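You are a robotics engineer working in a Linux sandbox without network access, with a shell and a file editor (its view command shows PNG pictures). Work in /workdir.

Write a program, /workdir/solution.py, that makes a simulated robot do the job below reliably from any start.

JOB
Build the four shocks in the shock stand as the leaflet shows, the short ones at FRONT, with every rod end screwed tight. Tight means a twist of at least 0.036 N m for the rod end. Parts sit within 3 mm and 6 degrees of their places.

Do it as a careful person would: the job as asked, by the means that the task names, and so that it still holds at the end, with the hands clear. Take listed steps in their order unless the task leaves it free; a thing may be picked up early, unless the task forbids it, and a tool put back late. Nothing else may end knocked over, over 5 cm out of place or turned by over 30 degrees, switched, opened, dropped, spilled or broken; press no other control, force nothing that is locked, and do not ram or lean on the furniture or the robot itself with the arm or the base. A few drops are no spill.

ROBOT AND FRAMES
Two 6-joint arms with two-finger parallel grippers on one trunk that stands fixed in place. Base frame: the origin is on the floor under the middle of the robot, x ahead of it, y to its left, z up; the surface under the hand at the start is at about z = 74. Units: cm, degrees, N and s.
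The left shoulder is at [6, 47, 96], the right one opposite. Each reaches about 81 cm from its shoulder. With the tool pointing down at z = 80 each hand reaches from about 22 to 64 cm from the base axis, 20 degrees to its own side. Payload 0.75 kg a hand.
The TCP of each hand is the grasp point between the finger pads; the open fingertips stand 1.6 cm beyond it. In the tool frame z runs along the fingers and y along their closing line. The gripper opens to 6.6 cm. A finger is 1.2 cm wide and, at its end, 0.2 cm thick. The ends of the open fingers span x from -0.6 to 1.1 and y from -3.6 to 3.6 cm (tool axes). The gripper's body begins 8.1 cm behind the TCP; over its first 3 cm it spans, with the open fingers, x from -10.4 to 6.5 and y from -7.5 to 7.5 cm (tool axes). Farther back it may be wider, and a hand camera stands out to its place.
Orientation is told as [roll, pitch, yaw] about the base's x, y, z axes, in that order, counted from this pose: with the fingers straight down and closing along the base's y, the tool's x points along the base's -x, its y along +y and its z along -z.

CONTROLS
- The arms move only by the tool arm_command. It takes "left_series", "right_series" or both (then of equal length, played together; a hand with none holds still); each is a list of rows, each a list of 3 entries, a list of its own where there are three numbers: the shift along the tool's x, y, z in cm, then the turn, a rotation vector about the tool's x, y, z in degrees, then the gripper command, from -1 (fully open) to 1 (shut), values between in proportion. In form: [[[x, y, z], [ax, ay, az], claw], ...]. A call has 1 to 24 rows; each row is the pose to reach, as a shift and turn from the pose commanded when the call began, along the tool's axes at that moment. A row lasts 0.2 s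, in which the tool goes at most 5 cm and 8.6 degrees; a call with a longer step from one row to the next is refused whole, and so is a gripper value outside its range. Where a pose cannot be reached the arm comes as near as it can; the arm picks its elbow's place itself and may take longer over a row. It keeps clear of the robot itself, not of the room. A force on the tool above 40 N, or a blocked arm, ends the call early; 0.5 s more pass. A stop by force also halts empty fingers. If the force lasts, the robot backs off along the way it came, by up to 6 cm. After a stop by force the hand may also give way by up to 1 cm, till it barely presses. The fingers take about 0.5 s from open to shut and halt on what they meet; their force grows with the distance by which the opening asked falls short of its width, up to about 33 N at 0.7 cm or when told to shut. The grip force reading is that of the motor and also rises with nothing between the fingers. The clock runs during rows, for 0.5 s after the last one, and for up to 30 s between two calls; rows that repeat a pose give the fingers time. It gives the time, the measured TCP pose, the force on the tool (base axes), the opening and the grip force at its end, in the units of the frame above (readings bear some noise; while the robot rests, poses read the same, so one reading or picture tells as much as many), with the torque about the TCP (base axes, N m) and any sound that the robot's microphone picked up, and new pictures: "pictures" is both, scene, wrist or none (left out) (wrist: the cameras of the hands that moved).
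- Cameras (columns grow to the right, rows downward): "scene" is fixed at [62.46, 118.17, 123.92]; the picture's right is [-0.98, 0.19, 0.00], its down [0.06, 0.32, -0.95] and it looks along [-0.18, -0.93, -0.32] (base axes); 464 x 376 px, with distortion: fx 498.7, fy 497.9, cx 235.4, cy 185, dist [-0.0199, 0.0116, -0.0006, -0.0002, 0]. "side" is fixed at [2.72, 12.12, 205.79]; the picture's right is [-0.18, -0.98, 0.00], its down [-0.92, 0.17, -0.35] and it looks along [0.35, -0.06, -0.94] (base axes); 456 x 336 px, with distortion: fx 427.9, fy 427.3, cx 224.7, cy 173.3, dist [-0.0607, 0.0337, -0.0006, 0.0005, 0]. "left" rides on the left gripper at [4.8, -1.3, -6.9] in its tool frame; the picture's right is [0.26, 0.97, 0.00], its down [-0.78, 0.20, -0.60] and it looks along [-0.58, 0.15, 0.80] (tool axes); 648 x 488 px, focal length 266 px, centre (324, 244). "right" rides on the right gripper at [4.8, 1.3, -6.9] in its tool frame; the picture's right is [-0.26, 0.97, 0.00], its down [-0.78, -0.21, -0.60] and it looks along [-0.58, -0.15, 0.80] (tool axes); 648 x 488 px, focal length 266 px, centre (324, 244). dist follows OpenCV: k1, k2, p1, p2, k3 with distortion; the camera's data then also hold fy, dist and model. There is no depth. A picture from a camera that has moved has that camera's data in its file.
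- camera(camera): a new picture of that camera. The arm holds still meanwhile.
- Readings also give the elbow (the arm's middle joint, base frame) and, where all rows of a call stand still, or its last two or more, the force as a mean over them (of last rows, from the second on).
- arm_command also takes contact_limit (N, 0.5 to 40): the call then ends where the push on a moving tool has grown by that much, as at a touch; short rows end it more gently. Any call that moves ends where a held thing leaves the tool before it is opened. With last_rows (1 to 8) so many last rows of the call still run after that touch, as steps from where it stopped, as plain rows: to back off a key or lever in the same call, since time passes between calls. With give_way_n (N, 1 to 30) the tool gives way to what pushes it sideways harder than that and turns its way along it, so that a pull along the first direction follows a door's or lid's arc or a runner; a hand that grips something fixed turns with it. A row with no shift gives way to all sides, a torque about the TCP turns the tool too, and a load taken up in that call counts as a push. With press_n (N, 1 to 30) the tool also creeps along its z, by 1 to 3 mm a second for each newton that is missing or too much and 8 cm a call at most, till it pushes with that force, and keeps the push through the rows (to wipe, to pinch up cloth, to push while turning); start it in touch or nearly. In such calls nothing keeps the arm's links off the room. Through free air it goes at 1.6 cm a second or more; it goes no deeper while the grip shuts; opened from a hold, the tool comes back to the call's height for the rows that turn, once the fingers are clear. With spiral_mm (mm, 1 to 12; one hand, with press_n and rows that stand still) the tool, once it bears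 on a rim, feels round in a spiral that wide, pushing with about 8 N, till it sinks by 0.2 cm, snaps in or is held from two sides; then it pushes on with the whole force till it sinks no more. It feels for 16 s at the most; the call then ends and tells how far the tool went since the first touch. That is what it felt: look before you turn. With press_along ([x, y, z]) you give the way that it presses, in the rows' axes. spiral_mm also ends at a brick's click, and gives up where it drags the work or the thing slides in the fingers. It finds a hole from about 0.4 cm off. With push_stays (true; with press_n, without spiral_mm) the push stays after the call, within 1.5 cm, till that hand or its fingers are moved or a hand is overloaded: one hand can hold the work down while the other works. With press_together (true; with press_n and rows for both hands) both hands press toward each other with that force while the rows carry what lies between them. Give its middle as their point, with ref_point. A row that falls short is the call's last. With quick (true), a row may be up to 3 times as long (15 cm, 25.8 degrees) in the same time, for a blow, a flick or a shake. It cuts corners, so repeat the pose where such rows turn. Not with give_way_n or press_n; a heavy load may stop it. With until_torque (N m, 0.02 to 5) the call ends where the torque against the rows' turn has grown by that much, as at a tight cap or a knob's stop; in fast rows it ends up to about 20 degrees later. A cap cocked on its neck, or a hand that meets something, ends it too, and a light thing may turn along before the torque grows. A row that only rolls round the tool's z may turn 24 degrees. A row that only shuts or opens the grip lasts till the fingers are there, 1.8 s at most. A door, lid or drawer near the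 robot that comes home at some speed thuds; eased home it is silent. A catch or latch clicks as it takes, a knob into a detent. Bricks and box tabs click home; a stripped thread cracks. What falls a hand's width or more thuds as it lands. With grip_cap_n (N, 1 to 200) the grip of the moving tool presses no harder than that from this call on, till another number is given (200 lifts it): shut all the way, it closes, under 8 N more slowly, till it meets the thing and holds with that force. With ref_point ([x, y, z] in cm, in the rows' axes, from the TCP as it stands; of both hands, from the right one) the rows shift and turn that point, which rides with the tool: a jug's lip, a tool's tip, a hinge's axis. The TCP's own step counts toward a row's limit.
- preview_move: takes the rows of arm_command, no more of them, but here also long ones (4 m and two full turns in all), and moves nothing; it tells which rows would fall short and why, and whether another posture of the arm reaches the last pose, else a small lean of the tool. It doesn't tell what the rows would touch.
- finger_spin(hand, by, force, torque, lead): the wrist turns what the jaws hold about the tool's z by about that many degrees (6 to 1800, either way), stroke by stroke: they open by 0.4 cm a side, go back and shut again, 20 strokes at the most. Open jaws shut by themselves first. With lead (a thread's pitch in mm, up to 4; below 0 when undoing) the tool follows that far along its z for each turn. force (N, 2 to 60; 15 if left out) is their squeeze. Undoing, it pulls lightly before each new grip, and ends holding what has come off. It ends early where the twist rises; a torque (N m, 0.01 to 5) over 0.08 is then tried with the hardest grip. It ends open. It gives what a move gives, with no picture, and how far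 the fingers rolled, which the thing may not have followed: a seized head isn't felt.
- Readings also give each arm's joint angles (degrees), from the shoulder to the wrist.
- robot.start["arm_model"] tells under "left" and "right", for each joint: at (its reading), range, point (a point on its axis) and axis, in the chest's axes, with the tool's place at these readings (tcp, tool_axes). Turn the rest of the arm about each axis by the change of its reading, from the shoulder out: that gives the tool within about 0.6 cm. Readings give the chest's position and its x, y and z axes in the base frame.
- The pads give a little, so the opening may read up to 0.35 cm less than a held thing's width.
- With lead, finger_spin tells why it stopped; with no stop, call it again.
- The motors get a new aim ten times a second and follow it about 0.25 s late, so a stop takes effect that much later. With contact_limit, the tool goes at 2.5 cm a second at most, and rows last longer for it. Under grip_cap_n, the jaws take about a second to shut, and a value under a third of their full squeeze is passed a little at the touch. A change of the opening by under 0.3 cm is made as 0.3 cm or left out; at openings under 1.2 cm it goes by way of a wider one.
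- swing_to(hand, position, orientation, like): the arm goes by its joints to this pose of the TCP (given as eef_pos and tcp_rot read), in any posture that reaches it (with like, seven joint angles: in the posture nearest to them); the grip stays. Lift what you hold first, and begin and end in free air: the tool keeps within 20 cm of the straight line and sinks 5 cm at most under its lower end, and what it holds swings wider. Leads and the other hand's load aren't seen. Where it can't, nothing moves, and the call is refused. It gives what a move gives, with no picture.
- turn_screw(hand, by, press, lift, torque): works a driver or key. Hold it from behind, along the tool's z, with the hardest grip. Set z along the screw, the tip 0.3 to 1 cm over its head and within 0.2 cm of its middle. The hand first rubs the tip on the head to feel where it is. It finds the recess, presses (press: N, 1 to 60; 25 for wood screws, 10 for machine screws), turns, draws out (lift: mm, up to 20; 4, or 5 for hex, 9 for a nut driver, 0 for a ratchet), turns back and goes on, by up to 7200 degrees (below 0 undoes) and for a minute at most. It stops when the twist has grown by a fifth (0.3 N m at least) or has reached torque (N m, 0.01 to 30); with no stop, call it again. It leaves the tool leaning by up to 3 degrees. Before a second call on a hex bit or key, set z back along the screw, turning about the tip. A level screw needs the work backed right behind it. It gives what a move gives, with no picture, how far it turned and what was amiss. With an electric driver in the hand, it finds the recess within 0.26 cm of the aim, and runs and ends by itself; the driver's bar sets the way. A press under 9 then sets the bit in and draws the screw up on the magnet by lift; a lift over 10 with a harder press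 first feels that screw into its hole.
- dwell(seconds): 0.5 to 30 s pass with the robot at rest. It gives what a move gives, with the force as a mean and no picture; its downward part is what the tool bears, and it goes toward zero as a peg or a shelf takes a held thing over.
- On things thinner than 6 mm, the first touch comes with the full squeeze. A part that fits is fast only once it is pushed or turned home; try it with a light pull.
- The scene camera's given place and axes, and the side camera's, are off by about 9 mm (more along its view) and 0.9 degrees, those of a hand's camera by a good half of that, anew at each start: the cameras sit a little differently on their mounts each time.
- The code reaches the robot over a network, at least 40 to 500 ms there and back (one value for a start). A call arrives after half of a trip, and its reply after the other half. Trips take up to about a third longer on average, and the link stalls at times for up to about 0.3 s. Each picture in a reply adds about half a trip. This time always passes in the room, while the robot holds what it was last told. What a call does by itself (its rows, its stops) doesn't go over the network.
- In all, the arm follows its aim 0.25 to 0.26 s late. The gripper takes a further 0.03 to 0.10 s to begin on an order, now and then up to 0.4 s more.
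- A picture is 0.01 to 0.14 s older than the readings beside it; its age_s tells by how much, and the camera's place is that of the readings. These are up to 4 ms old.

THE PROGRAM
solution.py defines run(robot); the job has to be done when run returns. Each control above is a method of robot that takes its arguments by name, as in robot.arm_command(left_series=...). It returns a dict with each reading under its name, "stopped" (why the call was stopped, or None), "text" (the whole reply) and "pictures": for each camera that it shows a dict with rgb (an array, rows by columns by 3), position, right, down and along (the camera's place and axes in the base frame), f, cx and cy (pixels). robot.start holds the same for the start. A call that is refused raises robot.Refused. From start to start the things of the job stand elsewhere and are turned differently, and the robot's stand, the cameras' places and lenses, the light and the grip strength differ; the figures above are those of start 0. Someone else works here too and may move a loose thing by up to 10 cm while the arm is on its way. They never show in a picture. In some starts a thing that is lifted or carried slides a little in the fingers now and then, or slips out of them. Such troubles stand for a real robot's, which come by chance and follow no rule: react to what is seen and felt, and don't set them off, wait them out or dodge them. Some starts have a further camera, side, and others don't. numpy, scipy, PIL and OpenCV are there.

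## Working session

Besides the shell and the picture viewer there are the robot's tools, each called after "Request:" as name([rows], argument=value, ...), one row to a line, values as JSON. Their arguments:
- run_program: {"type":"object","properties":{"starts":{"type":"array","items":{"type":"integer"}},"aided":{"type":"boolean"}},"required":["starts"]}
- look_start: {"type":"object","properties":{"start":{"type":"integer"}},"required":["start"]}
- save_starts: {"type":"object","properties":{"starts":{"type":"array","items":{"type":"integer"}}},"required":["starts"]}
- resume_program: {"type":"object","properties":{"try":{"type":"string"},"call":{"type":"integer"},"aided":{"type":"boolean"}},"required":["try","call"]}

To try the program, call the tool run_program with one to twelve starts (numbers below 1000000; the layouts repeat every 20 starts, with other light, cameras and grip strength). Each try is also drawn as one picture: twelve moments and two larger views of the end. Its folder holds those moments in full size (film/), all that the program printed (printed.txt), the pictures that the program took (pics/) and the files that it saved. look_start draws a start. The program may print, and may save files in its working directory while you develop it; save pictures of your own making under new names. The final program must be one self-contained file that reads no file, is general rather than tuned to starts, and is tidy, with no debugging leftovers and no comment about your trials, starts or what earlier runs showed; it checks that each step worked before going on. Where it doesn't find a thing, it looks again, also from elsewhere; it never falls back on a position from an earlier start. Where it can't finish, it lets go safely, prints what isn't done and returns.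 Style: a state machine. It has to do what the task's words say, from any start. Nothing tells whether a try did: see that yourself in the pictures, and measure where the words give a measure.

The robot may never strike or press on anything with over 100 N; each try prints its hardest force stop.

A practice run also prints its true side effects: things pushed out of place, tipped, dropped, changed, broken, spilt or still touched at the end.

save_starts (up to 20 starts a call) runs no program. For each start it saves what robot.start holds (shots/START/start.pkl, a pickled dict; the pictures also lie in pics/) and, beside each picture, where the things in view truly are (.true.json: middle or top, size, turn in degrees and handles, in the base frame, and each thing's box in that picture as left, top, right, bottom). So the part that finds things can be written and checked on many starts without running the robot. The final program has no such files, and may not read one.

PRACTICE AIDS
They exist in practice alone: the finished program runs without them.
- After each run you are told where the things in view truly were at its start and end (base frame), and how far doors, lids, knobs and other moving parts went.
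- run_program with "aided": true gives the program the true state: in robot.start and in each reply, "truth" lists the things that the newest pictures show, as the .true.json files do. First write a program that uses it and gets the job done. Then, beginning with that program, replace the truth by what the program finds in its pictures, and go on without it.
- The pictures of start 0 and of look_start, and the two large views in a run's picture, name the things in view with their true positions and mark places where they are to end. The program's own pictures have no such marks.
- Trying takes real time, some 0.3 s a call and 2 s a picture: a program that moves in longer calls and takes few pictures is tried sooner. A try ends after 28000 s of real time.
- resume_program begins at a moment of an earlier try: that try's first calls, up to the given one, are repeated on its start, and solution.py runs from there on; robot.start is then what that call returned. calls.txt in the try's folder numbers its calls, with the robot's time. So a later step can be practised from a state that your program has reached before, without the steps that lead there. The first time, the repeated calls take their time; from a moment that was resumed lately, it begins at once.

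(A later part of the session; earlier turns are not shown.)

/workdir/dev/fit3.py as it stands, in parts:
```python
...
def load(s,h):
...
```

```bash
cd /workdir; cat src/20_hand.py
```

```text
# ---------------------------------------------------------------------------------------------------------------------
# Moving a hand
# ---------------------------------------------------------------------------------------------------------------------

FULL_OPENING = 6.6


class Hand:
    """One arm, driven through joint angles so that the friction of each joint can be allowed for."""

    def __init__(self, robot, side):
        start = robot.start
        self.robot, self.side = robot, side
        self.linkage = Linkage(start["arm_model"][side], start["chest position"])
        self.take_reading(start)
        self.aim = self.linkage.forward(self.q)
        self.aim_known = False
        self.calibration = Calibration(self.linkage, self.aim.inverse() @ given_camera(start["pictures"][side]))
        self.claw = -1.0
        self.drag = np.array([0.3, 0.8, 0.3, 0.2, 0.2, 0.4])
        self.bias = np.array([0.0, 0.3, 0.0, 0.0, 0.0, 0.0])
        self.gain = np.ones(3, np.float32)

    def take_reading(self, reply):
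        coarse = np.array(reply[self.side + "_joint angles"])[JOINTS]
        self.q = self.linkage.refined(coarse, read_pose(reply, self.side), np.array([4.0] * 3 + [1.0] * 3))
        self.opening = reply[self.side + "_opening"]
        self.reply = reply

    def pose(self):
        return self.calibration.tool(self.q)

    def slack(self, pose):
        """Degrees by which the joints stay inside their comfortable ranges at a pose; negative if they do not."""
        q = self.calibration.joints(pose)
        if q is None:
            return -90.0
        limits = self.linkage.limits
        inside = np.minimum(q - limits[:, 0], limits[:, 1] - q) - [4, 2.5, 4, 4, 4, 4]
        return min(inside.min(), (q[2] - self.linkage.crank - 26) / 2, q[4] - 14, 110 - abs(q[3]))

    def joints(self, pose):
        q = self.calibration.joints(pose)
        if q is None:
            raise Trouble("a pose is out of the %s arm's reach" % self.side)
        return q

    def command(self, aims, **options):
        """Send motor angles as rows, with rows put in between where a step is too long. Returns why it stopped."""
        rows, last = [], self.aim
        for q in aims:
            goal = self.linkage.forward(q)
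            rows += last.line_to(goal, 4.8, 8.4)
            last = goal
        while rows:
            batch, rows = rows[:24], rows[24:]
            back = self.aim.inverse()
            series = [[d.p.tolist(), turn_of(d.R).tolist(), float(self.claw)] for d in (back @ row for row in batch)]
            self.take_reading(self.robot.arm_command(**{self.side + "_series": series}, **options))
            self.aim = batch[-1]
            if self.reply["stopped"]:
                self.lose_aim()
                return self.reply["stopped"]
        return None

    def lose_aim(self):
        """After a stop the commanded pose is only known to lie near the measured one."""
        self.aim, self.aim_known = self.linkage.forward(self.q - self.bias), False

    def regain_aim(self):
        """Command the present pose absolutely. Only in free air."""
        if self.aim_known:
            return
        q = self.q - self.bias
        pose = self.linkage.forward(q)
        R = pose.R @ TOOL_DOWN
        angles = [bearing([R[2, 2], R[2, 1]]), -np.degrees(np.arcsin(R[2, 0])), bearing(R[:2, 0])]
        try:
            reply = self.robot.swing_to(hand=self.side, position=pose.p.tolist(),
                                        orientation=[float(a) for a in angles], like=np.insert(q, 2, 0.0).tolist())
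        except self.robot.Refused:
            return
        self.take_reading(reply)
        self.aim, self.aim_known = pose, not reply["stopped"]

    def follow_joints(self, path, free=True, **options):
        """Go through motor angles, leading each joint by its friction. In free air the friction is learned too."""
        aims, last, way = [], self.q, np.zeros(6)
        for q in path:
            way = np.clip(way + (q - last) / 0.06, -1, 1)
            aims.append(q - self.bias + way * self.drag)
            last = q
        stopped = self.command(aims + [aims[-1], last - self.bias], **options)
        if free and not stopped and np.abs(self.q - last).max() < 1.3:
            miss = np.clip(self.q - last, -0.5, 0.5)
            self.bias += 0.15 * miss * np.abs(way)
            self.drag = np.clip(self.drag - 0.15 * miss * way, 0.0, 1.3)
        return stopped

    def follow(self, poses, **options):
        return self.follow_joints([self.joints(pose) for pose in poses], **options)

    def straight(self, goal, step=1.5, **options):
        return self.follow(self.pose().line_to(goal, step), **options)

    def joint_path(self, start, goal, pace=1.0):
        """Joint angles from start to goal, slow at both ends."""
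        d = self.linkage.forward(goal).minus(self.linkage.forward(start))
        rows = max(np.abs((goal - start) / [4, 4, 6, 7, 7, 8]).max(), norm(d[:3]) / 4.0, norm(d[3:]) / 7.5) / pace
        t = np.linspace(0, 1, int(np.ceil(rows * 1.2)) + 2)[1:]
        return [start + (goal - start) * (0.6 * k + 0.4 * k * k * (3 - 2 * k)) for k in t]

    def settle(self, goal, point=np.zeros(3), sideways=0.05, upright=0.12, tries=8):
        """Bring a point of the tool to where it is at the goal pose, by the readings. Returns whether it got there."""
        for attempt in range(tries + 1):
            here = self.pose()
            miss = goal.out_of(point) - here.out_of(point)
            twist = turn_of(goal.R @ here.R.T)
            if norm(miss[:2]) < sideways and abs(miss[2]) < upright and norm(twist) < 1.5:
                return True
            if attempt < tries:
                R = goal.R if norm(twist) > 1.0 else here.R
                self.follow([Pose(goal.out_of(point) - R @ point, R)])
        return False

    def set_opening(self, opening, **options):
        self.claw = float(np.clip(1 - 2 * opening / FULL_OPENING, -1, 1))
        rows = [[[0.0] * 3, [0.0] * 3, self.claw]]
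        self.take_reading(self.robot.arm_command(**{self.side + "_series": rows}, **options))
        if self.reply["stopped"]:
            self.lose_aim()
```

```bash
cd /workdir; cat src/30_view.py
```

```text
# ---------------------------------------------------------------------------------------------------------------------
# Pictures, and the camera's pose from the edges of the board and the stand
# ---------------------------------------------------------------------------------------------------------------------

WOOD = np.array([170.0, 144.0, 106.0], np.float32)
# Colour weights whose sum drops from the inside to the outside of an edge: board, plate, block, socket ring.
EDGE_COLOURS = np.array([[1, 0, -1], [-1, 0, 1], [-1, 1, 0], [0, 0.7, 0.5]], np.float32)
EDGE_SCATTER = np.array([0.8, 0.8, 0.7, 1.0])
# Corners of one finger in the tool's frame, y counted outward from its pad.
FINGER_HULL = np.array([[x, y, z] for x, y, z in [(-0.6, 0, 1.6), (0.6, 0, 1.6), (-0.6, 0.3, 1.6), (0.6, 0.3, 1.6),
                                                  (1.8, 0, -4), (-1.8, 0, -4), (1.8, 3.8, -3.2), (-1.8, 3.8, -3.2),
                                                  (1.8, 0, -7), (-1.8, 0, -7), (1.8, 4, -7), (-1.8, 4, -7)]])


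def behind_box(points, eye, box, grow=0.12):
    d = eye - points
    d = np.where(np.abs(d) < 1e-9, 1e-9, d)
    a, b = (box[0] - grow - points) / d, (box[1] + grow - points) / d
    enter, leave = np.minimum(a, b).max(1), np.maximum(a, b).min(1)
    return (leave > np.maximum(enter, 0.004)) & (enter < 1)


def behind_post(points, eye, middle, radius, low, high):
    d = eye - points
    rise = np.where(np.abs(d[:, 2]) < 1e-9, 1e-9, d[:, 2])
    a, b = (low - points[:, 2]) / rise, (high - points[:, 2]) / rise
    enter, leave = np.maximum(np.minimum(a, b), 0), np.minimum(np.maximum(a, b), 1)
    e = points[:, :2] - middle[:2]
    t = np.clip(-(e * d[:, :2]).sum(1) / ((d[:, :2] ** 2).sum(1) + 1e-9), enter, leave)
    return (leave > enter) & (norm(e + t[:, None] * d[:, :2], axis=1) < radius)


def bench_edges(eye, posts, rings):
    """Points on the bench's outlines that are seen from the eye, with tangent, outward direction and kind."""
    found = []
    for kind, (box, step) in enumerate(((BOARD, 1.0), (PLATE, 0.4), (BLOCK, 0.4))):
        for a in range(3):
            b, c = (a + 1) % 3, (a + 2) % 3
            for i, j in ((0, 0), (0, 1), (1, 0), (1, 1)):
                if ((eye[b] > box[i, b]) == bool(i)) == ((eye[c] > box[j, c]) == bool(j)):
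                    continue
                if box is PLATE and a == 1 and i == 0 and j == 0:
                    continue
                n = max(1, int((box[1, a] - box[0, a]) / step))
                e = np.zeros((n, 10))
                e[:, a] = box[0, a] + (np.arange(n) + 0.5) / n * (box[1, a] - box[0, a])
                e[:, [b, c, 3 + a, 6 + b, 6 + c, 9]] = box[i, b], box[j, c], 1, 2 * i - 1, 2 * j - 1, kind
                found.append(e)
    t = np.arange(24) * np.pi / 12
    out, along = np.c_[np.cos(t), np.sin(t), 0 * t], np.c_[-np.sin(t), np.cos(t), 0 * t]
    for y in SOCKET_Y if rings else ():
        for radius, way in ((RING_IN, -1), (RING_OUT, 1)):
            found.append(np.c_[out * radius + [0, y, RING_Z], along, out * way, 0 * t + 3])
    e = np.vstack(found)
    P, kind = e[:, :3], e[:, 9].astype(int)
    hidden = behind_box(P, eye, PLATE) & (kind < 1) | behind_box(P, eye, BLOCK) & (kind < 2) | behind_box(P, eye, RACK)
    for y in SOCKET_Y:
        hidden |= behind_post(P, eye, np.array([0, y]), RING_OUT + 0.12, BLOCK[1, 2], RING_Z + 0.12) & (kind < 3)
    for post in posts:
        hidden |= behind_post(P, eye, *post)
    return P[~hidden], e[~hidden, 3:6], e[~hidden, 6:9], kind[~hidden]


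class View:
    """One picture of a hand's camera, with the camera's and the tool's pose in the bench frame."""

    def __init__(self, hand, picture):
        calibration = hand.calibration
        self.hand, self.opening = hand, hand.opening
        self.raw = picture["rgb"].astype(np.float32)
        self.image = self.raw * hand.gain
        self.size = np.array(self.raw.shape[1::-1])
        self.f, self.centre = picture["f"], np.array([picture["cx"], picture["cy"]]) - 0.5
        read = given_camera(picture) @ calibration.mount.inverse()
        self.q = hand.linkage.refined(hand.q, read, np.array([50.0] * 3 + [100.0] * 3))
        self.camera = calibration.camera(self.q)
        self.fingers = self.finger_mask(0.12 + 2 * np.sqrt(calibration.cov[:3, :3].trace() / 3))
        self.blocked = self.fingers.copy()

    def tool(self):
        return self.camera @ self.hand.calibration.lens().inverse()

    def project(self, points, camera=None):
        X = (camera or self.camera).into(points)
        return X[..., :2] / np.maximum(X[..., 2:], 0.3) * self.f + self.centre

    def depth(self, points):
        return self.camera.into(points)[..., 2]

    def rays(self, pixels):
        d = (np.asarray(pixels, float) - self.centre) / self.f
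        return np.concatenate([d, np.ones(d.shape[:-1] + (1,))], -1) @ self.camera.R.T

    def at_height(self, pixels, z):
        d = self.rays(pixels)
        return self.camera.p + d * ((z - self.camera.p[2]) / np.minimum(d[..., 2:], -1e-3))

    def shows(self, pixels, border=3, mask=None):
        ok = ((pixels > border) & (pixels < self.size - 1 - border)).all(-1)
        cell = np.rint(pixels[ok]).astype(int)
        ok[ok] = ~(self.blocked if mask is None else mask)[cell[:, 1], cell[:, 0]]
        return ok

    def outline_mask(self, points, camera=None):
        """Mask of the convex hull of the points."""
        mask = np.zeros(self.raw.shape[:2], np.uint8)
        hull = cv2.convexHull(np.clip(self.project(points, camera) * 8, -1e5, 1e5).astype(np.int32))
        return cv2.fillConvexPoly(mask, hull, 1, shift=3) > 0

    def finger_mask(self, grow):
        mask, lens = np.zeros(self.raw.shape[:2], bool), self.hand.calibration.lens()
        margin = np.vstack([np.eye(3), -np.eye(3)]) * grow
        for way in (-1, 1):
            corners = (FINGER_HULL + [0, self.opening / 2, 0]) * [1, way, 1]
            mask |= self.outline_mask((corners[:, None] + margin).reshape(-1, 3), lens)
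        return mask

    def sample(self, pixels, image=None):
        grid = np.asarray(pixels, np.float32)
        return cv2.remap(self.image if image is None else image, grid[..., 0], grid[..., 1], cv2.INTER_LINEAR,
                         borderMode=cv2.BORDER_REPLICATE)

    def find_edges(self, pixels, normals, colours, reach, contrast=7.0):
        """Search along each normal for the drop of a colour sum. Returns the offsets and which ones were found."""
        s = np.arange(-reach - 3, reach + 3.01, 0.5)
        line = pixels[:, None] + s[:, None] * normals[:, None]
        along = normals[:, None, ::-1] * [-1, 1]
        profile = (self.sample(line - along) + self.sample(line) + self.sample(line + along)) / 3
        level = (profile * colours[:, None]).sum(2)
        drop, s = level[:, :-4] - level[:, 4:], s[2:-2]
        best = np.where(np.abs(s) <= reach, drop * (1 - 0.5 * (s / (reach + 1)) ** 2), -1e9).argmax(1)
        n = np.arange(len(pixels))
        near = profile[n[:, None], best[:, None] + np.arange(-2, 7)]
        jump = near[:, :1] - near[:, -1:]
        share = ((near - near[:, -1:]) * jump).sum(2) / ((jump ** 2).sum(2) + 1e-6)
        offset = s[best] - 1.75 + 0.5 * share[:, 1:-1].sum(1)
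        return offset, (drop[n, best] > contrast) & (np.abs(s[best]) < reach) & (np.abs(offset - s[best]) < 1)

    def _match_bench(self, camera, posts, reach):
        P, along, out, kind = bench_edges(camera.p, posts, rings=reach <= 4)
        uv = self.project(P, camera)
        normal = (self.project(P + 0.01 * along, camera) - uv)[:, ::-1] * [-1, 1]
        length = norm(normal, axis=1)
        normal *= (np.sign((normal * (self.project(P + 0.01 * out, camera) - uv)).sum(1)) / (length + 1e-12))[:, None]
        ok = (camera.into(P)[:, 2] > 2) & (length > 0.015) & self.shows(uv, 4)
        P, uv, normal, kind = P[ok], uv[ok], normal[ok], kind[ok]
        if len(P) < 12:
            return None
        offset, ok = self.find_edges(uv, normal, EDGE_COLOURS[kind], reach)
        return (P[ok], (uv + offset[:, None] * normal)[ok], normal[ok], kind[ok], len(P)) if ok.sum() >= 12 else None

    def _track(self, camera, posts, reaches, expected, stiffness):
        H = g = None
        for reach in reaches:
            match = self._match_bench(camera, posts, reach)
            if match is None:
                return None
            P, uv, normal, kind, sought = match
            for width in reach / np.array([2.0, 3.0, 4.0, 4.0]):
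                X = camera.into(P)
                r = ((self.project(P, camera) - uv) * normal).sum(1)
                pull = np.c_[normal, -(normal * X[:, :2]).sum(1) / X[:, 2]] * self.f / X[:, 2:] @ camera.R.T
                J = np.c_[-pull, np.radians(np.cross(pull, P - camera.p))]
                w = 1 / (1 + (r / width) ** 2) ** 2 / np.maximum(EDGE_SCATTER[kind], width) ** 2
                H, g = (J.T * w) @ J, (J.T * w) @ r
                step = -np.linalg.solve(H + stiffness, g + stiffness @ camera.minus(expected))
                camera, g = camera.nudged(step), g + H @ step
        good = int((np.abs(r) < 0.7).sum())
        return good, good / sought, camera, H, g

    def locate(self, posts):
        """Fix the camera's pose on the bench and teach the calibration. Returns whether the bench was made out."""
        calibration, expected = self.hand.calibration, self.camera
        doubt = calibration.camera_doubt(self.q)
        stiffness = np.linalg.inv(doubt)
        blur = self.f * (np.sqrt(doubt[:3, :3].trace()) / 25 + np.radians(np.sqrt(doubt[3:, 3:].trace())))
        reaches = [r for r in (20, 12, 6) if r < 4 * blur] + [3, 2]
        starts = [expected]
        if blur > 4:
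            size, way = np.linalg.eigh(doubt * np.outer(*[[0.04] * 3 + [0.017] * 3] * 2))
            for k in (-1, -2, -3):
                d = way[:, k] * np.sqrt(size[k]) / np.array([0.04] * 3 + [0.017] * 3)
                starts += [expected.nudged(1.2 * d), expected.nudged(-1.2 * d)]
        tracks = [t for t in (self._track(s, posts, reaches, expected, stiffness) for s in starts) if t]
        if not tracks:
            return False
        good, share, camera, H, g = max(tracks, key=lambda t: t[0])
        self.fit = good, share
        if good < (100 if blur > 4 else 25) or share < (0.5 if blur > 4 else 0.35):
            return False
        self.camera = camera
        calibration.learn(self.q, camera.nudged(-np.linalg.solve(H + np.diag([4.0] * 3 + [1.0] * 3), g)), H)
        self.balance()
        return True

    def balance(self):
        """Scale the colours so that the board has its usual ones."""
        x, y = np.meshgrid(np.arange(-15, 9.5), np.arange(-31, 31.5))
        P = np.c_[x.ravel(), y.ravel(), np.full(x.size, BOARD[1, 2])]
        uv = self.project(P)
        uv = uv[self.shows(uv) & (self.depth(P) > 2) & ~behind_box(P, self.camera.p, PLATE, 1.5)]
        if len(uv) > 60:
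            colours = self.sample(uv[None], self.raw)[0]
            level = colours.sum(1, keepdims=True) + 1
            self.hand.gain = (WOOD / np.median(colours / level, 0) / np.percentile(level, 60)).astype(np.float32)
            self.image = self.raw * self.hand.gain

    def rough_stand(self):
        """Middle and yaw of the teal block in this view's present frame, or None unless all of it shows."""
        r, g, b = np.moveaxis(cv2.GaussianBlur(self.raw, (0, 0), 1.0), 2, 0)
        wood = (r > 1.2 * b) & (r > 1.05 * g) & (r < 1.5 * g) & (r > 60)
        teal = cv2.morphologyEx(((g > 1.45 * r + 4) & (b > 1.3 * r)).astype(np.uint8), cv2.MORPH_CLOSE, np.ones((3, 3)))
        count, labels, stats, _ = cv2.connectedComponentsWithStats(teal)
        for k in 1 + np.argsort(-stats[1:count, cv2.CC_STAT_AREA])[:6]:
            blob = (labels == k).astype(np.uint8)
            around = cv2.dilate(blob, np.ones((41, 41))) > blob
            pixels = np.argwhere(blob)[:, ::-1]
            if len(pixels) < 300 or wood[around].mean() < 0.25:
                continue
            middle, sides, angle = cv2.minAreaRect(self.at_height(pixels, BLOCK[1, 2])[:, :2].astype(np.float32))
            if 16.5 < max(sides) < 24 and 3 < min(sides) < 7.5:
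                return np.array(middle), wrap(angle + (90 if sides[0] > sides[1] else 0), 180)
        return None
```

```bash
cd /workdir; cat dev/xlib.py dev/log.py dev/off.py dev/rd.py
```

```text
class X:
    """experiment helper"""
    def __init__(s, robot):
        s.robot = robot; s.h = {k: Hand(robot, k) for k in ('left', 'right')}
        s.posts = [(np.array([6.5, 12.5 + 5.5 * k]), 1.4, 75, 84) for k in range(4)]
        s.truth = robot.start.get('truth')
    def view(s, h, pic=None, tag=''):
        v = View(h, pic or s.robot.camera(camera=h.side)['pictures'][h.side]); e = v.camera
        ok = v.locate(s.posts); d = v.camera.minus(e)
        say('view', tag, h.side, ok, getattr(v, 'fit', None), d)
        v.ok = ok; c = v.camera
        pickle.dump(dict(n=BOT.n, side=h.side, tag=tag, p=c.p, R=c.R, ok=ok, opening=h.opening, gain=h.gain, q=v.q, x=h.calibration.x, lens=(h.calibration.lens().p, h.calibration.lens().R)), open('views.pkl', 'ab'))
        return v
    def go(s, h, goal):
        q = h.joints(goal); h.regain_aim(); h.follow_joints(h.joint_path(h.q, q)); say('go', h.side, 'miss', h.pose().minus(goal), h.q - q)
    def park(s, h):
        h.follow_joints(h.joint_path(h.q, np.array([10., -5, 100, 0, 85, 0])))
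    def az(s, h, p): return bearing(np.asarray(p) - h.calibration.shoulder())
    def look_pose(s, h, target, R, dist, pixel=(324, 110)):
        lens = h.calibration.lens(); d = unit(lens.R @ np.array([(pixel[0] - 324) / 266, (pixel[1] - 244) / 266, 1]))
        return Pose(np.asarray(target) - R @ (lens.p + d * dist), R)
    def survey(s):
        L, R = s.h['left'], s.h['right']
        pic = s.robot.start['pictures']['right']
        o = View(R, pic).rough_stand(); say('rough', o); R.calibration.guess_bench(*o); s.view(R, pic)
        s.park(L)
        for h in (R, L):
            if h is L:
                b = R.calibration._base(R.calibration.x).inverse(); L.calibration.guess_bench(b.p[:2], bearing(b.R[:, 0]))
            w = 1 if h is L else -1
            for y, lean, head, roll, dist in [(0, 10, 0, 0, 32), (8, 0, 0, 50, 30), (0, 35, -25, 0, 32), (4, 15, 0, -60, 29), (0, 30, 30, 20, 30), (6, 10, 0, 110, 28), (20, 5, 0, 0, 32)]:
                T = np.array([-2., y * w, 76]); a = s.az(h, T)
                for more in range(0, 50, 4):
                    Rm = tool_axes(a + head * w, lean + more) @ rot_z(roll * w); P = s.look_pose(h, T, Rm, dist)
                    if P.p[2] < 95: P = s.look_pose(h, T, Rm, dist + (95 - P.p[2]) * 1.3)
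                    if h.slack(P) > 0: break
                else: say('skip'); continue
                s.go(h, P); s.view(h, tag='survey')
            say(h.side, 'x', h.calibration.x, '\n sd', np.sqrt(np.diag(h.calibration.cov)), '\n drag', h.drag, 'bias', h.bias)
            s.park(h)
    def bench(s, c):
        d = min([t['centre'] for t in s.truth if 'damper' in t['name']], key=lambda c: c[1])
        return np.array(c) - [d[0] - 6.5, d[1] - 12.5, 0]
    def tell(s, h, tag):
        r = h.reply; k = h.side
        say(tag, 'pose', h.pose().p, 'aim-q', h.linkage.forward(h.q - h.bias).minus(h.aim)[:3], 'F', r[k + '_contact_force'], 'T', r[k + '_torque'], 'open', r[k + '_opening'], r[k + '_finger_force'],
            {a: b for a, b in r.items() if not a.startswith(('left', 'right', 'chest')) and a not in ('text', 'pictures', 'truth', 't') and b})
    def see(s, h, tag, near=None):
        rep = s.robot.camera(camera=h.side); v = s.view(h, rep['pictures'][h.side], tag)
        for t in rep.get('truth') or []:
            c = s.bench(t['centre'])
            if near is not None and norm(c[:2] - near[:2]) < 3: say('     ', t['name'], c, t.get('size'), 'yaw', t.get('yaw'), 'tilt', t.get('tilt'), t.get('foot_top_z'), {k: w for k, w in t.items() if k not in 'name centre size yaw tilt foot_top_z box'})
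        return v
    def observe(s, h, target, dist=20, lean=60, head=0, roll=0):
        for more in range(0, 40, 3):
            P = s.look_pose(h, target, tool_axes(s.az(h, target) + head, lean + more) @ rot_z(roll), dist, (324, 150))
            if h.slack(P) > 0: break
        s.go(h, P.shifted([0, 0, 5]) if h.slack(P.shifted([0, 0, 5])) > 0 else P); h.straight(P)
    def over(s, h, P, z=96):
        """go to P by way of a safe height"""
        def high(Q):
            for back in range(0, 30, 2):
                H = Pose(np.r_[Q.p[:2] - unit((Q.p - h.calibration.shoulder())[:2]) * back, max(z, Q.p[2])], Q.R)
                if h.slack(H) > -3: return H
        h.regain_aim(); a, b = h.joints(high(h.pose())), h.joints(high(P))
        path = [h.joints(p) for p in h.pose().line_to(high(h.pose()), 2.5)] + h.joint_path(a, b) + [h.joints(p) for p in high(P).line_to(P, 2.0)]
        h.follow_joints(path)
    def pick(s, h, c, lean, head=0, opening=4.5, force=200, rise=4, hover=5):
        P = Pose(c, tool_axes(s.az(h, c) + head, lean)); h.claw = 1 - 2 * opening / 6.6
        say('slack', h.slack(P), h.slack(P.shifted([0, 0, hover])))
        s.over(h, P.shifted([0, 0, hover])); s.see(h, 'hover', c)
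        h.straight(P.shifted([0, 0, 0.5])); h.settle(P, sideways=0.1, upright=0.15, tries=3); s.tell(h, 'at part')
        h.set_opening(0, grip_cap_n=force); s.tell(h, 'shut'); G = h.pose()
        s.see(h, 'gripped', c); h.straight(G.shifted([0, 0, rise])); s.tell(h, 'lifted'); s.see(h, 'lifted', c)
        return G
# ---- development harness ----
import pickle, traceback, time, sys, os, io
np.set_printoptions(precision=2, suppress=True, linewidth=220)
RESUME = None
class Proxy:
    def __init__(s, robot):
        s._r = robot; s.start = robot.start; s.Refused = robot.Refused; s.n = 0
        s.f = open('log.pkl', 'wb'); s.txt = open('log.txt', 'w'); s.t = robot.start.get('t', 0); s._put('start', {}, robot.start)
    def _put(s, name, kw, rep):
        if isinstance(rep, dict):
            s.t = rep.get('t', s.t)
            for c, p in (rep.get('pictures') or {}).items():
                os.makedirs('p', exist_ok=True); cv2.imwrite('p/%04d_%s.png' % (s.n, c), p['rgb'][:, :, ::-1])
            rep = dict(rep); rep['pictures'] = {c: {k: v for k, v in p.items() if k != 'rgb'} for c, p in (rep.get('pictures') or {}).items()}
        pickle.dump((s.n, name, kw, rep), s.f); s.f.flush()
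    def __getattr__(s, name):
        f = getattr(s._r, name)
        def call(**kw):
            s.n += 1
            try: rep = f(**kw)
            except s.Refused as e:
                s._put(name, kw, str(e)); say('REFUSED', name, e); raise
            s._put(name, kw, rep)
            if rep.get('stopped'): say('stopped:', rep['stopped'])
            return rep
        return call
BOT = None
def say(*a):
    if BOT: print('[%d %.0f]' % (BOT.n, BOT.t), *a, file=BOT.txt, flush=True)
    else: print(*a)
class _P(pickle.Pickler):
    def persistent_id(s, o): return 'robot' if o is BOT else None
    def reducer_override(s, o):
        if isinstance(o, type) and globals().get(o.__name__) is o and o.__module__ == Proxy.__module__: return (eval, ('CLASS:' + o.__name__,))
        return NotImplemented
class _U(pickle.Unpickler):
    def persistent_load(s, i): return BOT
    def find_class(s, m, n):
        if n == 'eval': return lambda t: globals()[t[6:]]
        return super().find_class(m, n)
def checkpoint(obj, name):
    with open('ck_%04d_%s.pkl' % (BOT.n, name), 'wb') as f: _P(f).dump((BOT.n, obj))
    say('checkpoint', name)
def restore(path):
    n, obj = _U(open(path, 'rb')).load()
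    if BOT: BOT.n = n
    return obj
def run(robot):
    global BOT
    BOT = Proxy(robot); t0 = time.time()
    try: experiment(BOT)
    except Exception:
        say(traceback.format_exc()); print(traceback.format_exc()[-600:])
    say('end; real %.0f s, cpu %.0f s' % (time.time() - t0, time.process_time()))
import sys,glob,pickle,time,os; sys.path.insert(0,'/workdir/dev')
from rd import readlog
exec(''.join(open(f).read() for f in sorted(glob.glob('/workdir/src/[0-9]*.py'))))
np.set_printoptions(precision=2,suppress=True,linewidth=200)
class Rb: pass
def start_of(s):
    rb=Rb(); rb.start=pickle.load(open(f'/workdir/shots/{s%20}/start.pkl','rb')); return rb
def loadviews(d):
    out=[]; f=open(d+'/views.pkl','rb')
    while True:
        try: out.append(pickle.load(f))
        except EOFError: return out
def img(d,n,side): return cv2.imread('%s/p/%04d_%s.png'%(d,n,side))[:,:,::-1].copy()
def proj(cam,P):
    X=cam.into(P); return X[...,:2]/np.maximum(X[...,2:],.3)*265.9+[323.5,243.5]
class Zoom:
    def __init__(s,im,box,k,gamma=.6):
        s.b,s.k=np.array(box),k
        z=cv2.resize(im[box[1]:box[3],box[0]:box[2]].astype(np.uint8),None,fx=k,fy=k,interpolation=cv2.INTER_CUBIC); s.im=np.ascontiguousarray((255*(z/255.)**gamma).astype(np.uint8))
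    def xy(s,uv): return np.rint(np.clip(((np.asarray(uv)+.5-s.b[:2])*s.k-.5)*8,-1e6,1e6)).astype(np.int32)
    def dots(s,uv,c=(0,255,0),r=1):
        for p in s.xy(uv).reshape(-1,2): cv2.circle(s.im,tuple(map(int,p)),int(r*8),c,-1,cv2.LINE_AA,3)
    def hull(s,uv,c=(0,255,0)): cv2.polylines(s.im,[cv2.convexHull(s.xy(uv))],True,c,1,cv2.LINE_AA,3)
    def line(s,uv,c=(0,255,0),closed=False): cv2.polylines(s.im,[s.xy(uv)],closed,c,1,cv2.LINE_AA,3)
    def text(s,t): cv2.putText(s.im,t,(3,12),0,.42,(255,255,0),1,cv2.LINE_AA)
def sheet(ims,cols,out='/workdir/v/m.png'):
    ims=[getattr(i,'im',i) for i in ims]; h=max(i.shape[0] for i in ims); w=max(i.shape[1] for i in ims)
    W=np.zeros((h*((len(ims)+cols-1)//cols),w*cols,3),np.uint8)
    for k,i in enumerate(ims): W[k//cols*h:k//cols*h+i.shape[0],k%cols*w:k%cols*w+i.shape[1]]=i
    cv2.imwrite(out,W[:,:,::-1])
import pickle
def readlog(d):
    out=[]; f=open(d+'/log.pkl','rb')
    while True:
        try: out.append(pickle.load(f))
        except EOFError: return out
```

```bash
cd /workdir; ls runs runs/* | head -100; ls shots shots/0 shots/0/pics; cat shots/0/pics/*right*.true.json | head -c 3000; cat dev/x2.py dev/x3.py dev/x4.py dev/x5.py
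```

```text
runs:
002_start0
003_start0
003_start4
004_start0
004_start10
004_start12
004_start5
005_start0
005_start10
005_start3
006_start3
007_start3
008_start3
009_start3

runs/002_start0:
calls.txt
film
film.png
log.pkl
pics
printed.txt
solution.py

runs/003_start0:
calls.txt
film
film.png
log.pkl
pics
printed.txt
solution.py

runs/003_start4:
calls.txt
film
film.png
log.pkl
pics
printed.txt
solution.py

runs/004_start0:
calls.txt
film
film.png
pics
printed.txt
solution.py

runs/004_start10:
calls.txt
film
film.png
pics
printed.txt
solution.py

runs/004_start12:
calls.txt
film
film.png
pics
printed.txt
solution.py

runs/004_start5:
calls.txt
film
film.png
pics
printed.txt
solution.py

runs/005_start0:
calls.txt
ck_0033_survey.pkl
film
film.png
log.pkl
log.txt
pics
printed.txt
solution.py
views.pkl

runs/005_start10:
calls.txt
ck_0033_survey.pkl
film
film.png
log.pkl
log.txt
pics
printed.txt
solution.py
views.pkl

runs/005_start3:
shots:
0
1
10
11
12
13
14
15
16
17
18
19
2
3
4
5
6
7
8
9

shots/0:
pics
start.pkl

shots/0/pics:
000_left.json
000_left.png
000_left.true.json
000_right.json
000_right.png
000_right.true.json
000_scene.json
000_scene.png
000_scene.true.json
000_side.json
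000_side.png
000_side.true.json
{"time_s": 0.0, "things": [{"name": "short damper", "centre": [51.5, 16.2, 80.4], "size": [2.4, 2.4, 10.3], "yaw": -90.0, "tilt": 0, "foot_top_z": [75.2, 85.6]}, {"name": "spring collar", "centre": [35.0, 35.7, 74.4], "size": [2.9, 2.9, 0.8], "yaw": -95.0, "tilt": 0, "foot_top_z": [74.0, 74.8]}, {"name": "short spring", "centre": [57.3, -14.5, 77.0], "size": [2.6, 2.6, 6.0], "yaw": 55.0, "tilt": 0, "foot_top_z": [74.0, 80.0], "box": [295, 259, 314, 297]}, {"name": "spring cup", "centre": [33.5, 6.9, 75.3], "size": [2.7, 2.7, 0.9], "yaw": -90.0, "tilt": 0, "foot_top_z": [74.9, 75.8], "box": [449, 43, 481, 78]}, {"name": "short damper", "centre": [51.5, 27.2, 80.4], "size": [2.4, 2.4, 10.3], "yaw": -65.0, "tilt": 0, "foot_top_z": [75.2, 85.6], "box": [619, 190, 646, 199]}, {"name": "spring collar", "centre": [33.5, 20.4, 75.3], "size": [2.9, 2.9, 0.8], "yaw": -90.0, "tilt": 0, "foot_top_z": [74.9, 75.7], "box": [603, 2, 648, 46]}, {"name": "short spring", "centre": [37.5, -22.5, 77.9], "size": [2.6, 2.6, 6.0], "yaw": 45.0, "tilt": 0, "foot_top_z": [74.9, 80.9], "box": [168, 148, 213, 189]}, {"name": "spring cup", "centre": [30.0, 1.3, 75.3], "size": [2.7, 2.7, 0.9], "yaw": 36.0, "tilt": 0, "foot_top_z": [74.9, 75.8], "box": [388, 10, 420, 49]}, {"name": "long damper", "centre": [51.5, 10.7, 81.2], "size": [2.4, 2.4, 11.9], "yaw": -110.0, "tilt": 0, "foot_top_z": [75.2, 87.2]}, {"name": "spring collar", "centre": [33.5, 14.6, 75.3], "size": [2.9, 2.9, 0.8], "yaw": -90.0, "tilt": 0, "foot_top_z": [74.9, 75.7], "box": [533, 20, 575, 61]}, {"name": "long spring", "centre": [38.8, -27.4, 78.7], "size": [2.6, 2.6, 7.6], "yaw": 71.0, "tilt": 0, "foot_top_z": [74.9, 82.5], "box": [125, 166, 182, 214]}, {"name": "spring cup", "centre": [39.6, -16.2,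 75.3], "size": [2.7, 2.7, 0.9], "yaw": 1.0, "tilt": 0, "foot_top_z": [74.9, 75.8], "box": [245, 155, 268, 178]}, {"name": "long damper", "centre": [51.5, 21.7, 81.2], "size": [2.4, 2.4, 11.9], "yaw": -80.0, "tilt": 0, "foot_top_z": [75.2, 87.2]}, {"name": "spring collar", "centre": [42.5, 39.4, 74.4], "size": [2.9, 2.9, 0.8], "yaw": -126.0, "tilt": 0, "foot_top_z": [74.0, 74.8]}, {"name": "long spring", "centre": [46.7, -30.3, 78.7], "size": [2.6, 2.6, 7.6], "yaw": -114.0, "tilt": 0, "foot_top_z": [74.9, 82.5], "box": [145, 222, 192, 262]}, {"name": "spring cup", "centre": [42.7, -20.5, 75.3], "size": [2.7, 2.7, 0.9], "yaw": -87.0, "tilt": 0, "foot_top_z": [74.9, 75.8], "box": [223, 185, 245, 205]}]}def experiment(robot):
    x = restore('/workdir/runs/005_start3/ck_0032_survey.pkl'); R, L = x.h['right'], x.h['left']
    x.observe(L, np.array([6.5, 18, 80.]), dist=22, lean=35, head=20); x.see(L, 'rack')
    c = np.array([6.5, 18, 81.3]); G = x.pick(R, c, 33, hover=7, rise=4)
    x.see(L, 'watch', c)
    checkpoint(x, 'lifted')
    S = np.array([0, 2.4, 0]); P = Pose(np.r_[S[:2], G.p[2] + 0.8] + np.r_[(G.p - c)[:2], 0], G.R)
    R.straight(P.shifted([0, 0, 4])); x.see(R, 'over socket', S)
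    x.observe(L, np.array([0, 2.4, 80.]), dist=20, lean=55, head=15); x.see(L, 'watch', S)
    R.settle(P.shifted([0, 0, 2.6])); x.see(L, 'watch', S); checkpoint(x, 'socket')
    for dz in (1.5, 0.5, -0.5):
        R.straight(P.shifted([0, 0, dz]), step=0.5, free=False); x.tell(R, 'down %s' % dz); x.see(L, 'watch', S)
    R.set_opening(4); x.see(L, 'released', S); x.see(R, 'released', S)
    R.straight(R.pose().shifted([0, 0, 7])); x.see(R, 'up', S)
    checkpoint(x, 'damper')
def experiment(robot):
    x = restore('/workdir/runs/006_start3/ck_0071_damper.pkl'); R, L = x.h['right'], x.h['left']
    S = np.array([0, 2.42, 0]); x.posts.append((S, 1.6, 77, 89))
    x.observe(L, np.array([0, 2.4, 82.]), dist=24, lean=60, head=-25); x.see(L, 'watch', S)
    def place(G, c, zs, tag, first):
        off = G.p - c
        P = lambda z: Pose(np.r_[S[:2], z] + off, G.R)
        x.over(R, P(first), z=94); R.settle(P(first), tries=4); x.see(R, tag + ' over', S); x.see(L, 'watch', S)
        for z in zs:
            R.straight(P(z), step=0.5, free=False); x.tell(R, tag + ' down %s' % z); x.see(L, 'watch', S)
        x.see(R, tag + ' down', S)
        R.set_opening(4); x.see(L, 'released', S); R.straight(Pose(np.r_[R.pose().p[:2], 91], G.R)); x.see(R, 'up', S); checkpoint(x, tag)
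    c = np.array([-11.5, 16.4, 75.3]); G = x.pick(R, c + [0, 0, 1.35], 0, force=15, rise=3)
    place(G, c, [84, 82.5, 81.5], 'collar', 87.5)
    c = np.array([-1.5, -16.5, 77.9]); G = x.pick(R, c + [0, 0, 1.35], 0, force=15, rise=3, hover=6)
    place(G, c, [87, 85, 83], 'spring', 90)
    c = np.array([-12.2, 7.0, 75.35]); G = x.pick(R, c + [0, 0, 1.35], 0, force=15, rise=3)
    place(G, c, [86.6, 86, 85.3], 'cup', 87.5)
    c = np.array([-12.6, -15.6, 76.2])
    for head, lean, d in ((0, 10, 13), (-60, 40, 14), (50, 40, 14)):
        P = x.look_pose(R, c, tool_axes(x.az(R, c) + head, lean), d); say(P.p); x.over(R, P, z=90); x.see(R, 'rod end', c)
    x.over(R, Pose(c + [0, 0, 8], tool_axes(x.az(R, c), 0)), z=88)
    checkpoint(x, 'looked')
def experiment(robot):
    x = restore('/workdir/runs/007_start3/ck_0169_looked.pkl'); R, L = x.h['right'], x.h['left']
    S = np.array([0, 2.38, 0])
    R.bias[:] = [0, .3, 0, 0, 0, 0]; R.drag[:] = [.3, .8, .3, .2, .2, .3]; R.lose_aim(); R.regain_aim()
    c = np.array([-12.6, -15.6, 76.2]); G = x.pick(R, c + [0, 0, 1.7], 0, head=87 - x.az(R, c), opening=2.5, force=200, rise=3)
    off = np.r_[0, 0, G.p[2] - 74.9]; say('off', G.p - c)
    P = lambda z: Pose(np.r_[S[:2], z] + off + np.r_[(G.p - c)[0] * 0, (G.p - c)[1], 0], G.R)
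    x.over(R, P(86.9), z=92); R.settle(P(86.7), tries=6); x.tell(R, 'over'); x.see(R, 'over', S); x.see(L, 'watch', S)
    checkpoint(x, 'over')
    for z in (86.2, 85.6):
        R.straight(P(z), step=0.3, free=False); x.tell(R, 'down %s' % z); x.see(L, 'watch', S)
    checkpoint(x, 'down')
    for k in range(5):
        rep = robot.finger_spin(hand='right', by=900, force=15, torque=0.05, lead=0.7); R.take_reading(rep); x.tell(R, 'spin')
        say([l for l in rep['text'].split('\n') if not l.startswith(('left', 'chest'))]); x.see(L, 'watch', S)
        if k == 0: x.see(R, 'spun', S)
    checkpoint(x, 'spun')
def experiment(robot):
    x = restore('/workdir/runs/008_start3/ck_0194_down.pkl'); R, L = x.h['right'], x.h['left']
    S = np.array([0, 2.38, 0])
    def roll(a, n, claw, dz=0, **kw):
        rows = [[[0, 0, dz * (k + 1) / n], [0, 0, a * (k + 1) / n], claw] for k in range(n)]
        q0 = R.q[5]; R.take_reading(robot.arm_command(right_series=rows, **kw)); r = R.reply
        say('roll %.0f got %.1f' % (a, R.q[5] - q0), 'q6 %.1f' % R.q[5], R.pose().p, 'Tz', r['right_torque'][2], 'F', r['right_contact_force'], 'open', r['right_opening'], r['right_finger_force'], {a: b for a, b in r.items() if not a.startswith(('left', 'right', 'chest')) and a not in ('text', 'pictures', 'truth', 't') and b},
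            [t['yaw'] for t in r['truth'] if 'damper' in t['name'] and t['centre'][0] < 46])
        return r['stopped']
    done = False
    for stroke in range(20):
        for k in range(2):
            if roll(90, 6, 1, 0.0175, until_torque=0.12): done = True; break
        if done: break
        roll(0, 1, 0.4); roll(-180, 8, 0.4); roll(0, 1, 1)
        if stroke % 3 == 0: x.see(L, 'watch')
    x.see(L, 'watch'); checkpoint(x, 'seated')
    for k in range(25):
        roll(3, 1, 1)
    x.see(L, 'watch')
```

View /workdir/start0/pics/000_scene.png

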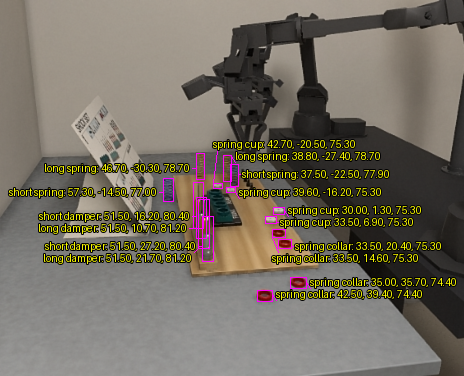

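View /workdir/start0/pics/000_right.png

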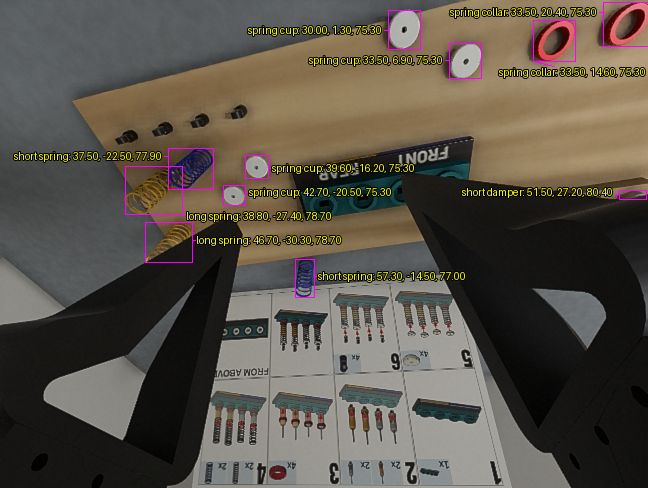

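```bash
cd /workdir; cat > dev/lay.py <<'E'
import json,glob,numpy as np
def layout(s):
    T=[]
    for f in glob.glob(f'/workdir/shots/{s}/pics/*.true.json'):
        for t in json.load(open(f))['things']:
            if not any(np.allclose(t['centre'],u['centre']) and t['name']==u['name'] for u in T): T.append(t)
    d=min([t['centre'] for t in T if 'damper' in t['name']],key=lambda c:c[1])
    o=np.array([d[0]-6.5,d[1]-12.5,0])
    return o,T
if __name__=='__main__':
    for s in range(20):
        o,T=layout(s)
        print(s,o[:2],len(T))
        for k in ('collar','short spring','long spring','cup'):
            print('    ',k,' '.join('(%.1f,%.1f,%.1f%s)'%(*(np.array(t['centre'])-o), ' t%d y%d'%(t['tilt'],t['yaw']) if t['tilt']>1 else '') for t in T if k in t['name']))
E
python3 dev/lay.py | awk '{printf "%s%s", (/^[0-9]/?"\n":" |"), $0}' | sed 's/     / /g'
```

```text
0 [45.  -1.8] 16 | collar (-10.0,37.5,74.4) (-11.5,22.2,75.3) (-11.5,16.4,75.3) (-2.5,41.2,74.4) | short spring (12.3,-12.7,77.0) (-7.5,-20.7,77.9) | long spring (-6.2,-25.6,78.7) (1.7,-28.5,78.7) | cup (-11.5,8.7,75.3) (-15.0,3.1,75.3) (-5.4,-14.4,75.3) (-2.3,-18.7,75.3)
1 [45.  -1.8] 16 | collar (-11.5,28.0,75.3) (-15.1,22.2,75.3) (-11.5,16.4,75.3) (-15.1,33.0,74.9 t23 y176) | short spring (9.2,-20.6,77.9) (-15.8,-15.5,77.9) | long spring (-17.8,-37.4,77.8) (-7.7,-25.1,78.7) | cup (-13.4,-10.1,75.3) (-12.0,-1.7,75.3) (-6.6,-16.1,75.3) (-14.9,4.0,75.3)
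2 [ 50.  -21.8] 16 | collar (-11.5,28.0,75.3) (-16.3,21.6,75.2 t35 y180) (-11.5,16.4,75.3) (-4.0,28.0,75.3) | short spring (13.4,3.9,77.0) (-15.7,-12.3,77.9) | long spring (1.4,-31.4,78.7) (7.8,-31.4,78.7) | cup (-16.7,-1.5,74.9 t40 y78) (-10.2,-6.2,75.3) (-12.2,10.1,75.3) (-6.9,-18.0,75.3)
3 [ 45.  -16.8] 16 | collar (-15.4,28.9,75.3) (-18.9,38.0,74.4) (-11.5,16.4,75.3) (-5.4,41.1,74.4) | short spring (13.9,-4.5,75.2 t90 y-93) (-1.5,-16.5,77.9) | long spring (15.1,-34.7,75.2 t90 y67) (4.2,-37.2,75.3 t90 y6) | cup (-12.2,7.0,75.3) (-5.8,-21.5,75.3) (-15.7,-7.6,75.3) (-15.5,-0.2,75.3)
4 [45.  -6.8] 16 | collar (-11.5,28.0,75.3) (-15.1,21.7,75.3) (-11.5,16.4,75.3) (-4.0,28.0,75.3) | short spring (13.0,-5.8,75.3 t90 y-46) (-15.8,-15.3,77.9) | long spring (-5.2,-37.3,77.8) (7.4,-31.8,78.7) | cup (-3.5,-19.1,75.3) (-11.5,2.9,75.3) (-15.9,-6.8,75.3) (-11.5,-8.7,75.3)
5 [45.  -6.8] 16 | collar (-11.5,28.0,75.3) (-11.5,22.2,75.3) (-11.5,16.4,75.3) (-4.0,28.0,75.3) | short spring (9.7,-20.0,77.9) (-9.5,-9.1,77.9) | long spring (-2.5,-35.0,77.8) (6.5,-39.0,77.8) | cup (-14.2,8.3,75.3) (-15.3,-20.8,75.3) (-7.5,-14.2,75.3) (-6.1,-19.1,75.3)
6 [ 50.  -16.8] 16 | collar (-11.5,28.0,75.3) (-16.3,24.4,75.2 t38 y-6) (-15.1,15.6,75.3) (-17.7,37.9,74.4) | short spring (14.5,-2.1,77.0) (-7.4,-15.4,77.9) | long spring (11.6,-36.5,75.2 t90 y14) (4.3,-38.0,75.3 t90 y5) | cup (-15.4,7.8,75.3) (-1.4,-23.6,75.3) (-14.4,-6.8,75.3) (-14.7,-23.1,75.3)
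7 [45.  -6.8] 16 | collar (-11.5,28.0,75.3) (-11.5,22.2,75.3) (-11.5,16.4,75.3) (-0.3,39.5,74.4) | short spring (12.4,5.2,77.0) (-15.7,-23.4,77.9) | long spring (-2.9,-25.3,78.7) (2.0,-37.6,77.8) | cup (-11.5,8.7,75.3) (-15.2,-10.6,75.3) (-15.4,-4.3,75.3) (-1.2,-18.1,75.3)
8 [ 50.  -21.8] 16 | collar (-11.5,28.0,75.3) (-11.5,22.2,75.3) (-11.5,16.4,75.3) (-5.6,39.3,74.4) | short spring (7.7,-7.4,77.9) (-9.3,-13.5,77.9) | long spring (4.3,-33.5,77.8) (-1.7,-38.9,77.8) | cup (-15.2,8.2,75.3) (-11.5,2.9,75.3) (-15.4,-9.6,75.3) (-6.5,-22.0,75.3)
9 [45.  -6.8] 16 | collar (-11.5,28.0,75.3) (-11.5,22.2,75.3) (-11.5,16.4,75.3) (-15.6,33.0,74.9 t22 y-1) | short spring (7.4,-11.6,77.9) (-7.9,-21.7,77.9) | long spring (1.3,-37.5,77.8) (13.9,-26.6,77.8) | cup (-7.8,-8.3,75.3) (-0.4,-21.2,75.3) (-15.8,-2.4,75.3) (-15.6,-8.7,75.3)
10 [50.  -1.8] 16 | collar (-11.5,28.0,75.3) (-4.9,39.4,74.4) (-11.5,16.4,75.3) (-20.1,31.8,74.4) | short spring (12.1,-3.0,77.0) (-3.4,-21.5,77.9) | long spring (-1.1,-35.9,75.2 t90 y4) (5.1,-39.4,77.8) | cup (-4.1,-16.1,75.3) (-12.4,5.7,75.3) (-11.5,-2.9,75.3) (-11.5,-8.7,75.3)
11 [45.  -6.8] 16 | collar (-2.1,41.8,74.4) (-11.5,22.2,75.3) (-11.5,16.4,75.3) (-4.0,28.0,75.3) | short spring (13.0,-15.9,77.0) (-15.2,-9.9,77.9) | long spring (-3.2,-33.5,77.8) (13.7,-25.9,77.8) | cup (-12.7,7.5,75.3) (-14.8,1.7,75.3) (-11.5,-2.9,75.3) (-10.0,-7.4,75.3)
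12 [ 50.  -11.8] 16 | collar (-2.5,41.6,74.4) (-11.5,22.2,75.3) (-11.5,16.4,75.3) (-10.8,37.6,74.4) | short spring (5.4,-18.3,77.9) (-14.9,-16.8,77.9) | long spring (-2.4,-41.7,77.8) (0.1,-27.3,78.7) | cup (-11.8,11.1,75.3) (-15.9,-4.3,75.3) (-3.5,-13.8,75.3) (-0.8,-20.9,75.3)
13 [45.  -6.8] 16 | collar (-11.5,28.0,75.3) (-11.5,22.2,75.3) (-11.5,16.4,75.3) (-4.0,28.0,75.3) | short spring (8.2,-12.4,77.9) (-4.0,-23.4,77.9) | long spring (14.0,-27.2,77.8) (6.2,-36.6,77.8) | cup (-15.8,15.8,75.3) (-4.8,-15.3,75.3) (-15.8,-20.2,75.3) (-15.8,-9.7,75.3)
14 [45.  -6.8] 16 | collar (-11.5,28.0,75.3) (-11.5,22.2,75.3) (-11.9,4.0,75.3) (-4.0,28.0,75.3) | short spring (13.5,-5.9,77.0) (-2.2,-20.0,77.9) | long spring (5.4,-26.5,78.7) (-7.4,-37.3,75.2 t90 y1) | cup (-6.3,-13.9,75.3) (-13.5,10.6,75.3) (-14.7,-4.0,75.3) (-11.8,-10.5,75.3)
15 [50.  -1.8] 16 | collar (-11.5,28.0,75.3) (-20.6,31.3,74.4) (-15.6,17.9,75.3) (-4.7,38.3,74.4) | short spring (13.2,-9.7,75.3 t90 y97) (-2.5,-22.7,77.9) | long spring (-3.8,-39.2,77.8) (-12.6,-31.4,78.7) | cup (-15.4,11.7,75.3) (-13.0,2.7,75.3) (-14.9,-6.0,75.3) (-6.4,-16.9,75.3)
16 [45.  -6.8] 16 | collar (-15.5,33.9,74.4) (-15.5,22.6,75.3) (-11.5,16.4,75.3) (-4.0,28.0,75.3) | short spring (12.4,-2.1,77.0) (-4.5,-21.3,77.9) | long spring (8.0,-38.3,77.8) (1.3,-38.9,77.8) | cup (-15.5,10.4,75.3) (-11.5,2.9,75.3) (-14.0,-5.4,75.3) (-6.0,-14.9,75.3)
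17 [45.  -6.8] 16 | collar (-11.5,28.0,75.3) (-11.5,22.2,75.3) (-11.5,16.4,75.3) (-4.0,28.0,75.3) | short spring (8.3,-20.6,77.9) (-7.3,-10.1,77.9) | long spring (7.3,-38.2,77.8) (1.9,-35.6,77.8) | cup (-14.0,4.8,75.3) (-16.4,-2.6,75.1 t56 y-5) (-15.2,-24.0,75.3) (-11.5,-2.7,75.3)
18 [45.  -6.8] 16 | collar (-15.7,28.8,75.3) (-11.5,22.2,75.3) (-12.8,11.7,75.3) (-4.0,28.0,75.3) | short spring (7.3,-1.1,77.9) (-14.7,3.9,77.9) | long spring (10.0,-37.5,77.8) (3.0,-37.3,77.8) | cup (-5.6,-15.1,75.3) (-15.9,-1.3,75.3) (-15.5,-23.3,75.3) (-6.9,-23.5,75.3)
19 [ 50.  -11.8] 16 | collar (-11.5,28.0,75.3) (-11.5,22.2,75.3) (-15.8,15.4,75.3) (-2.8,41.5,74.4) | short spring (9.7,6.2,77.9) (-6.0,-13.6,77.9) | long spring (-12.0,-37.1,77.8) (14.2,-27.9,75.2 t90 y88) | cup (-12.6,7.4,75.3) (-11.5,2.9,75.3) (-13.5,-2.0,75.3) (-15.2,-6.8,75.3)
```

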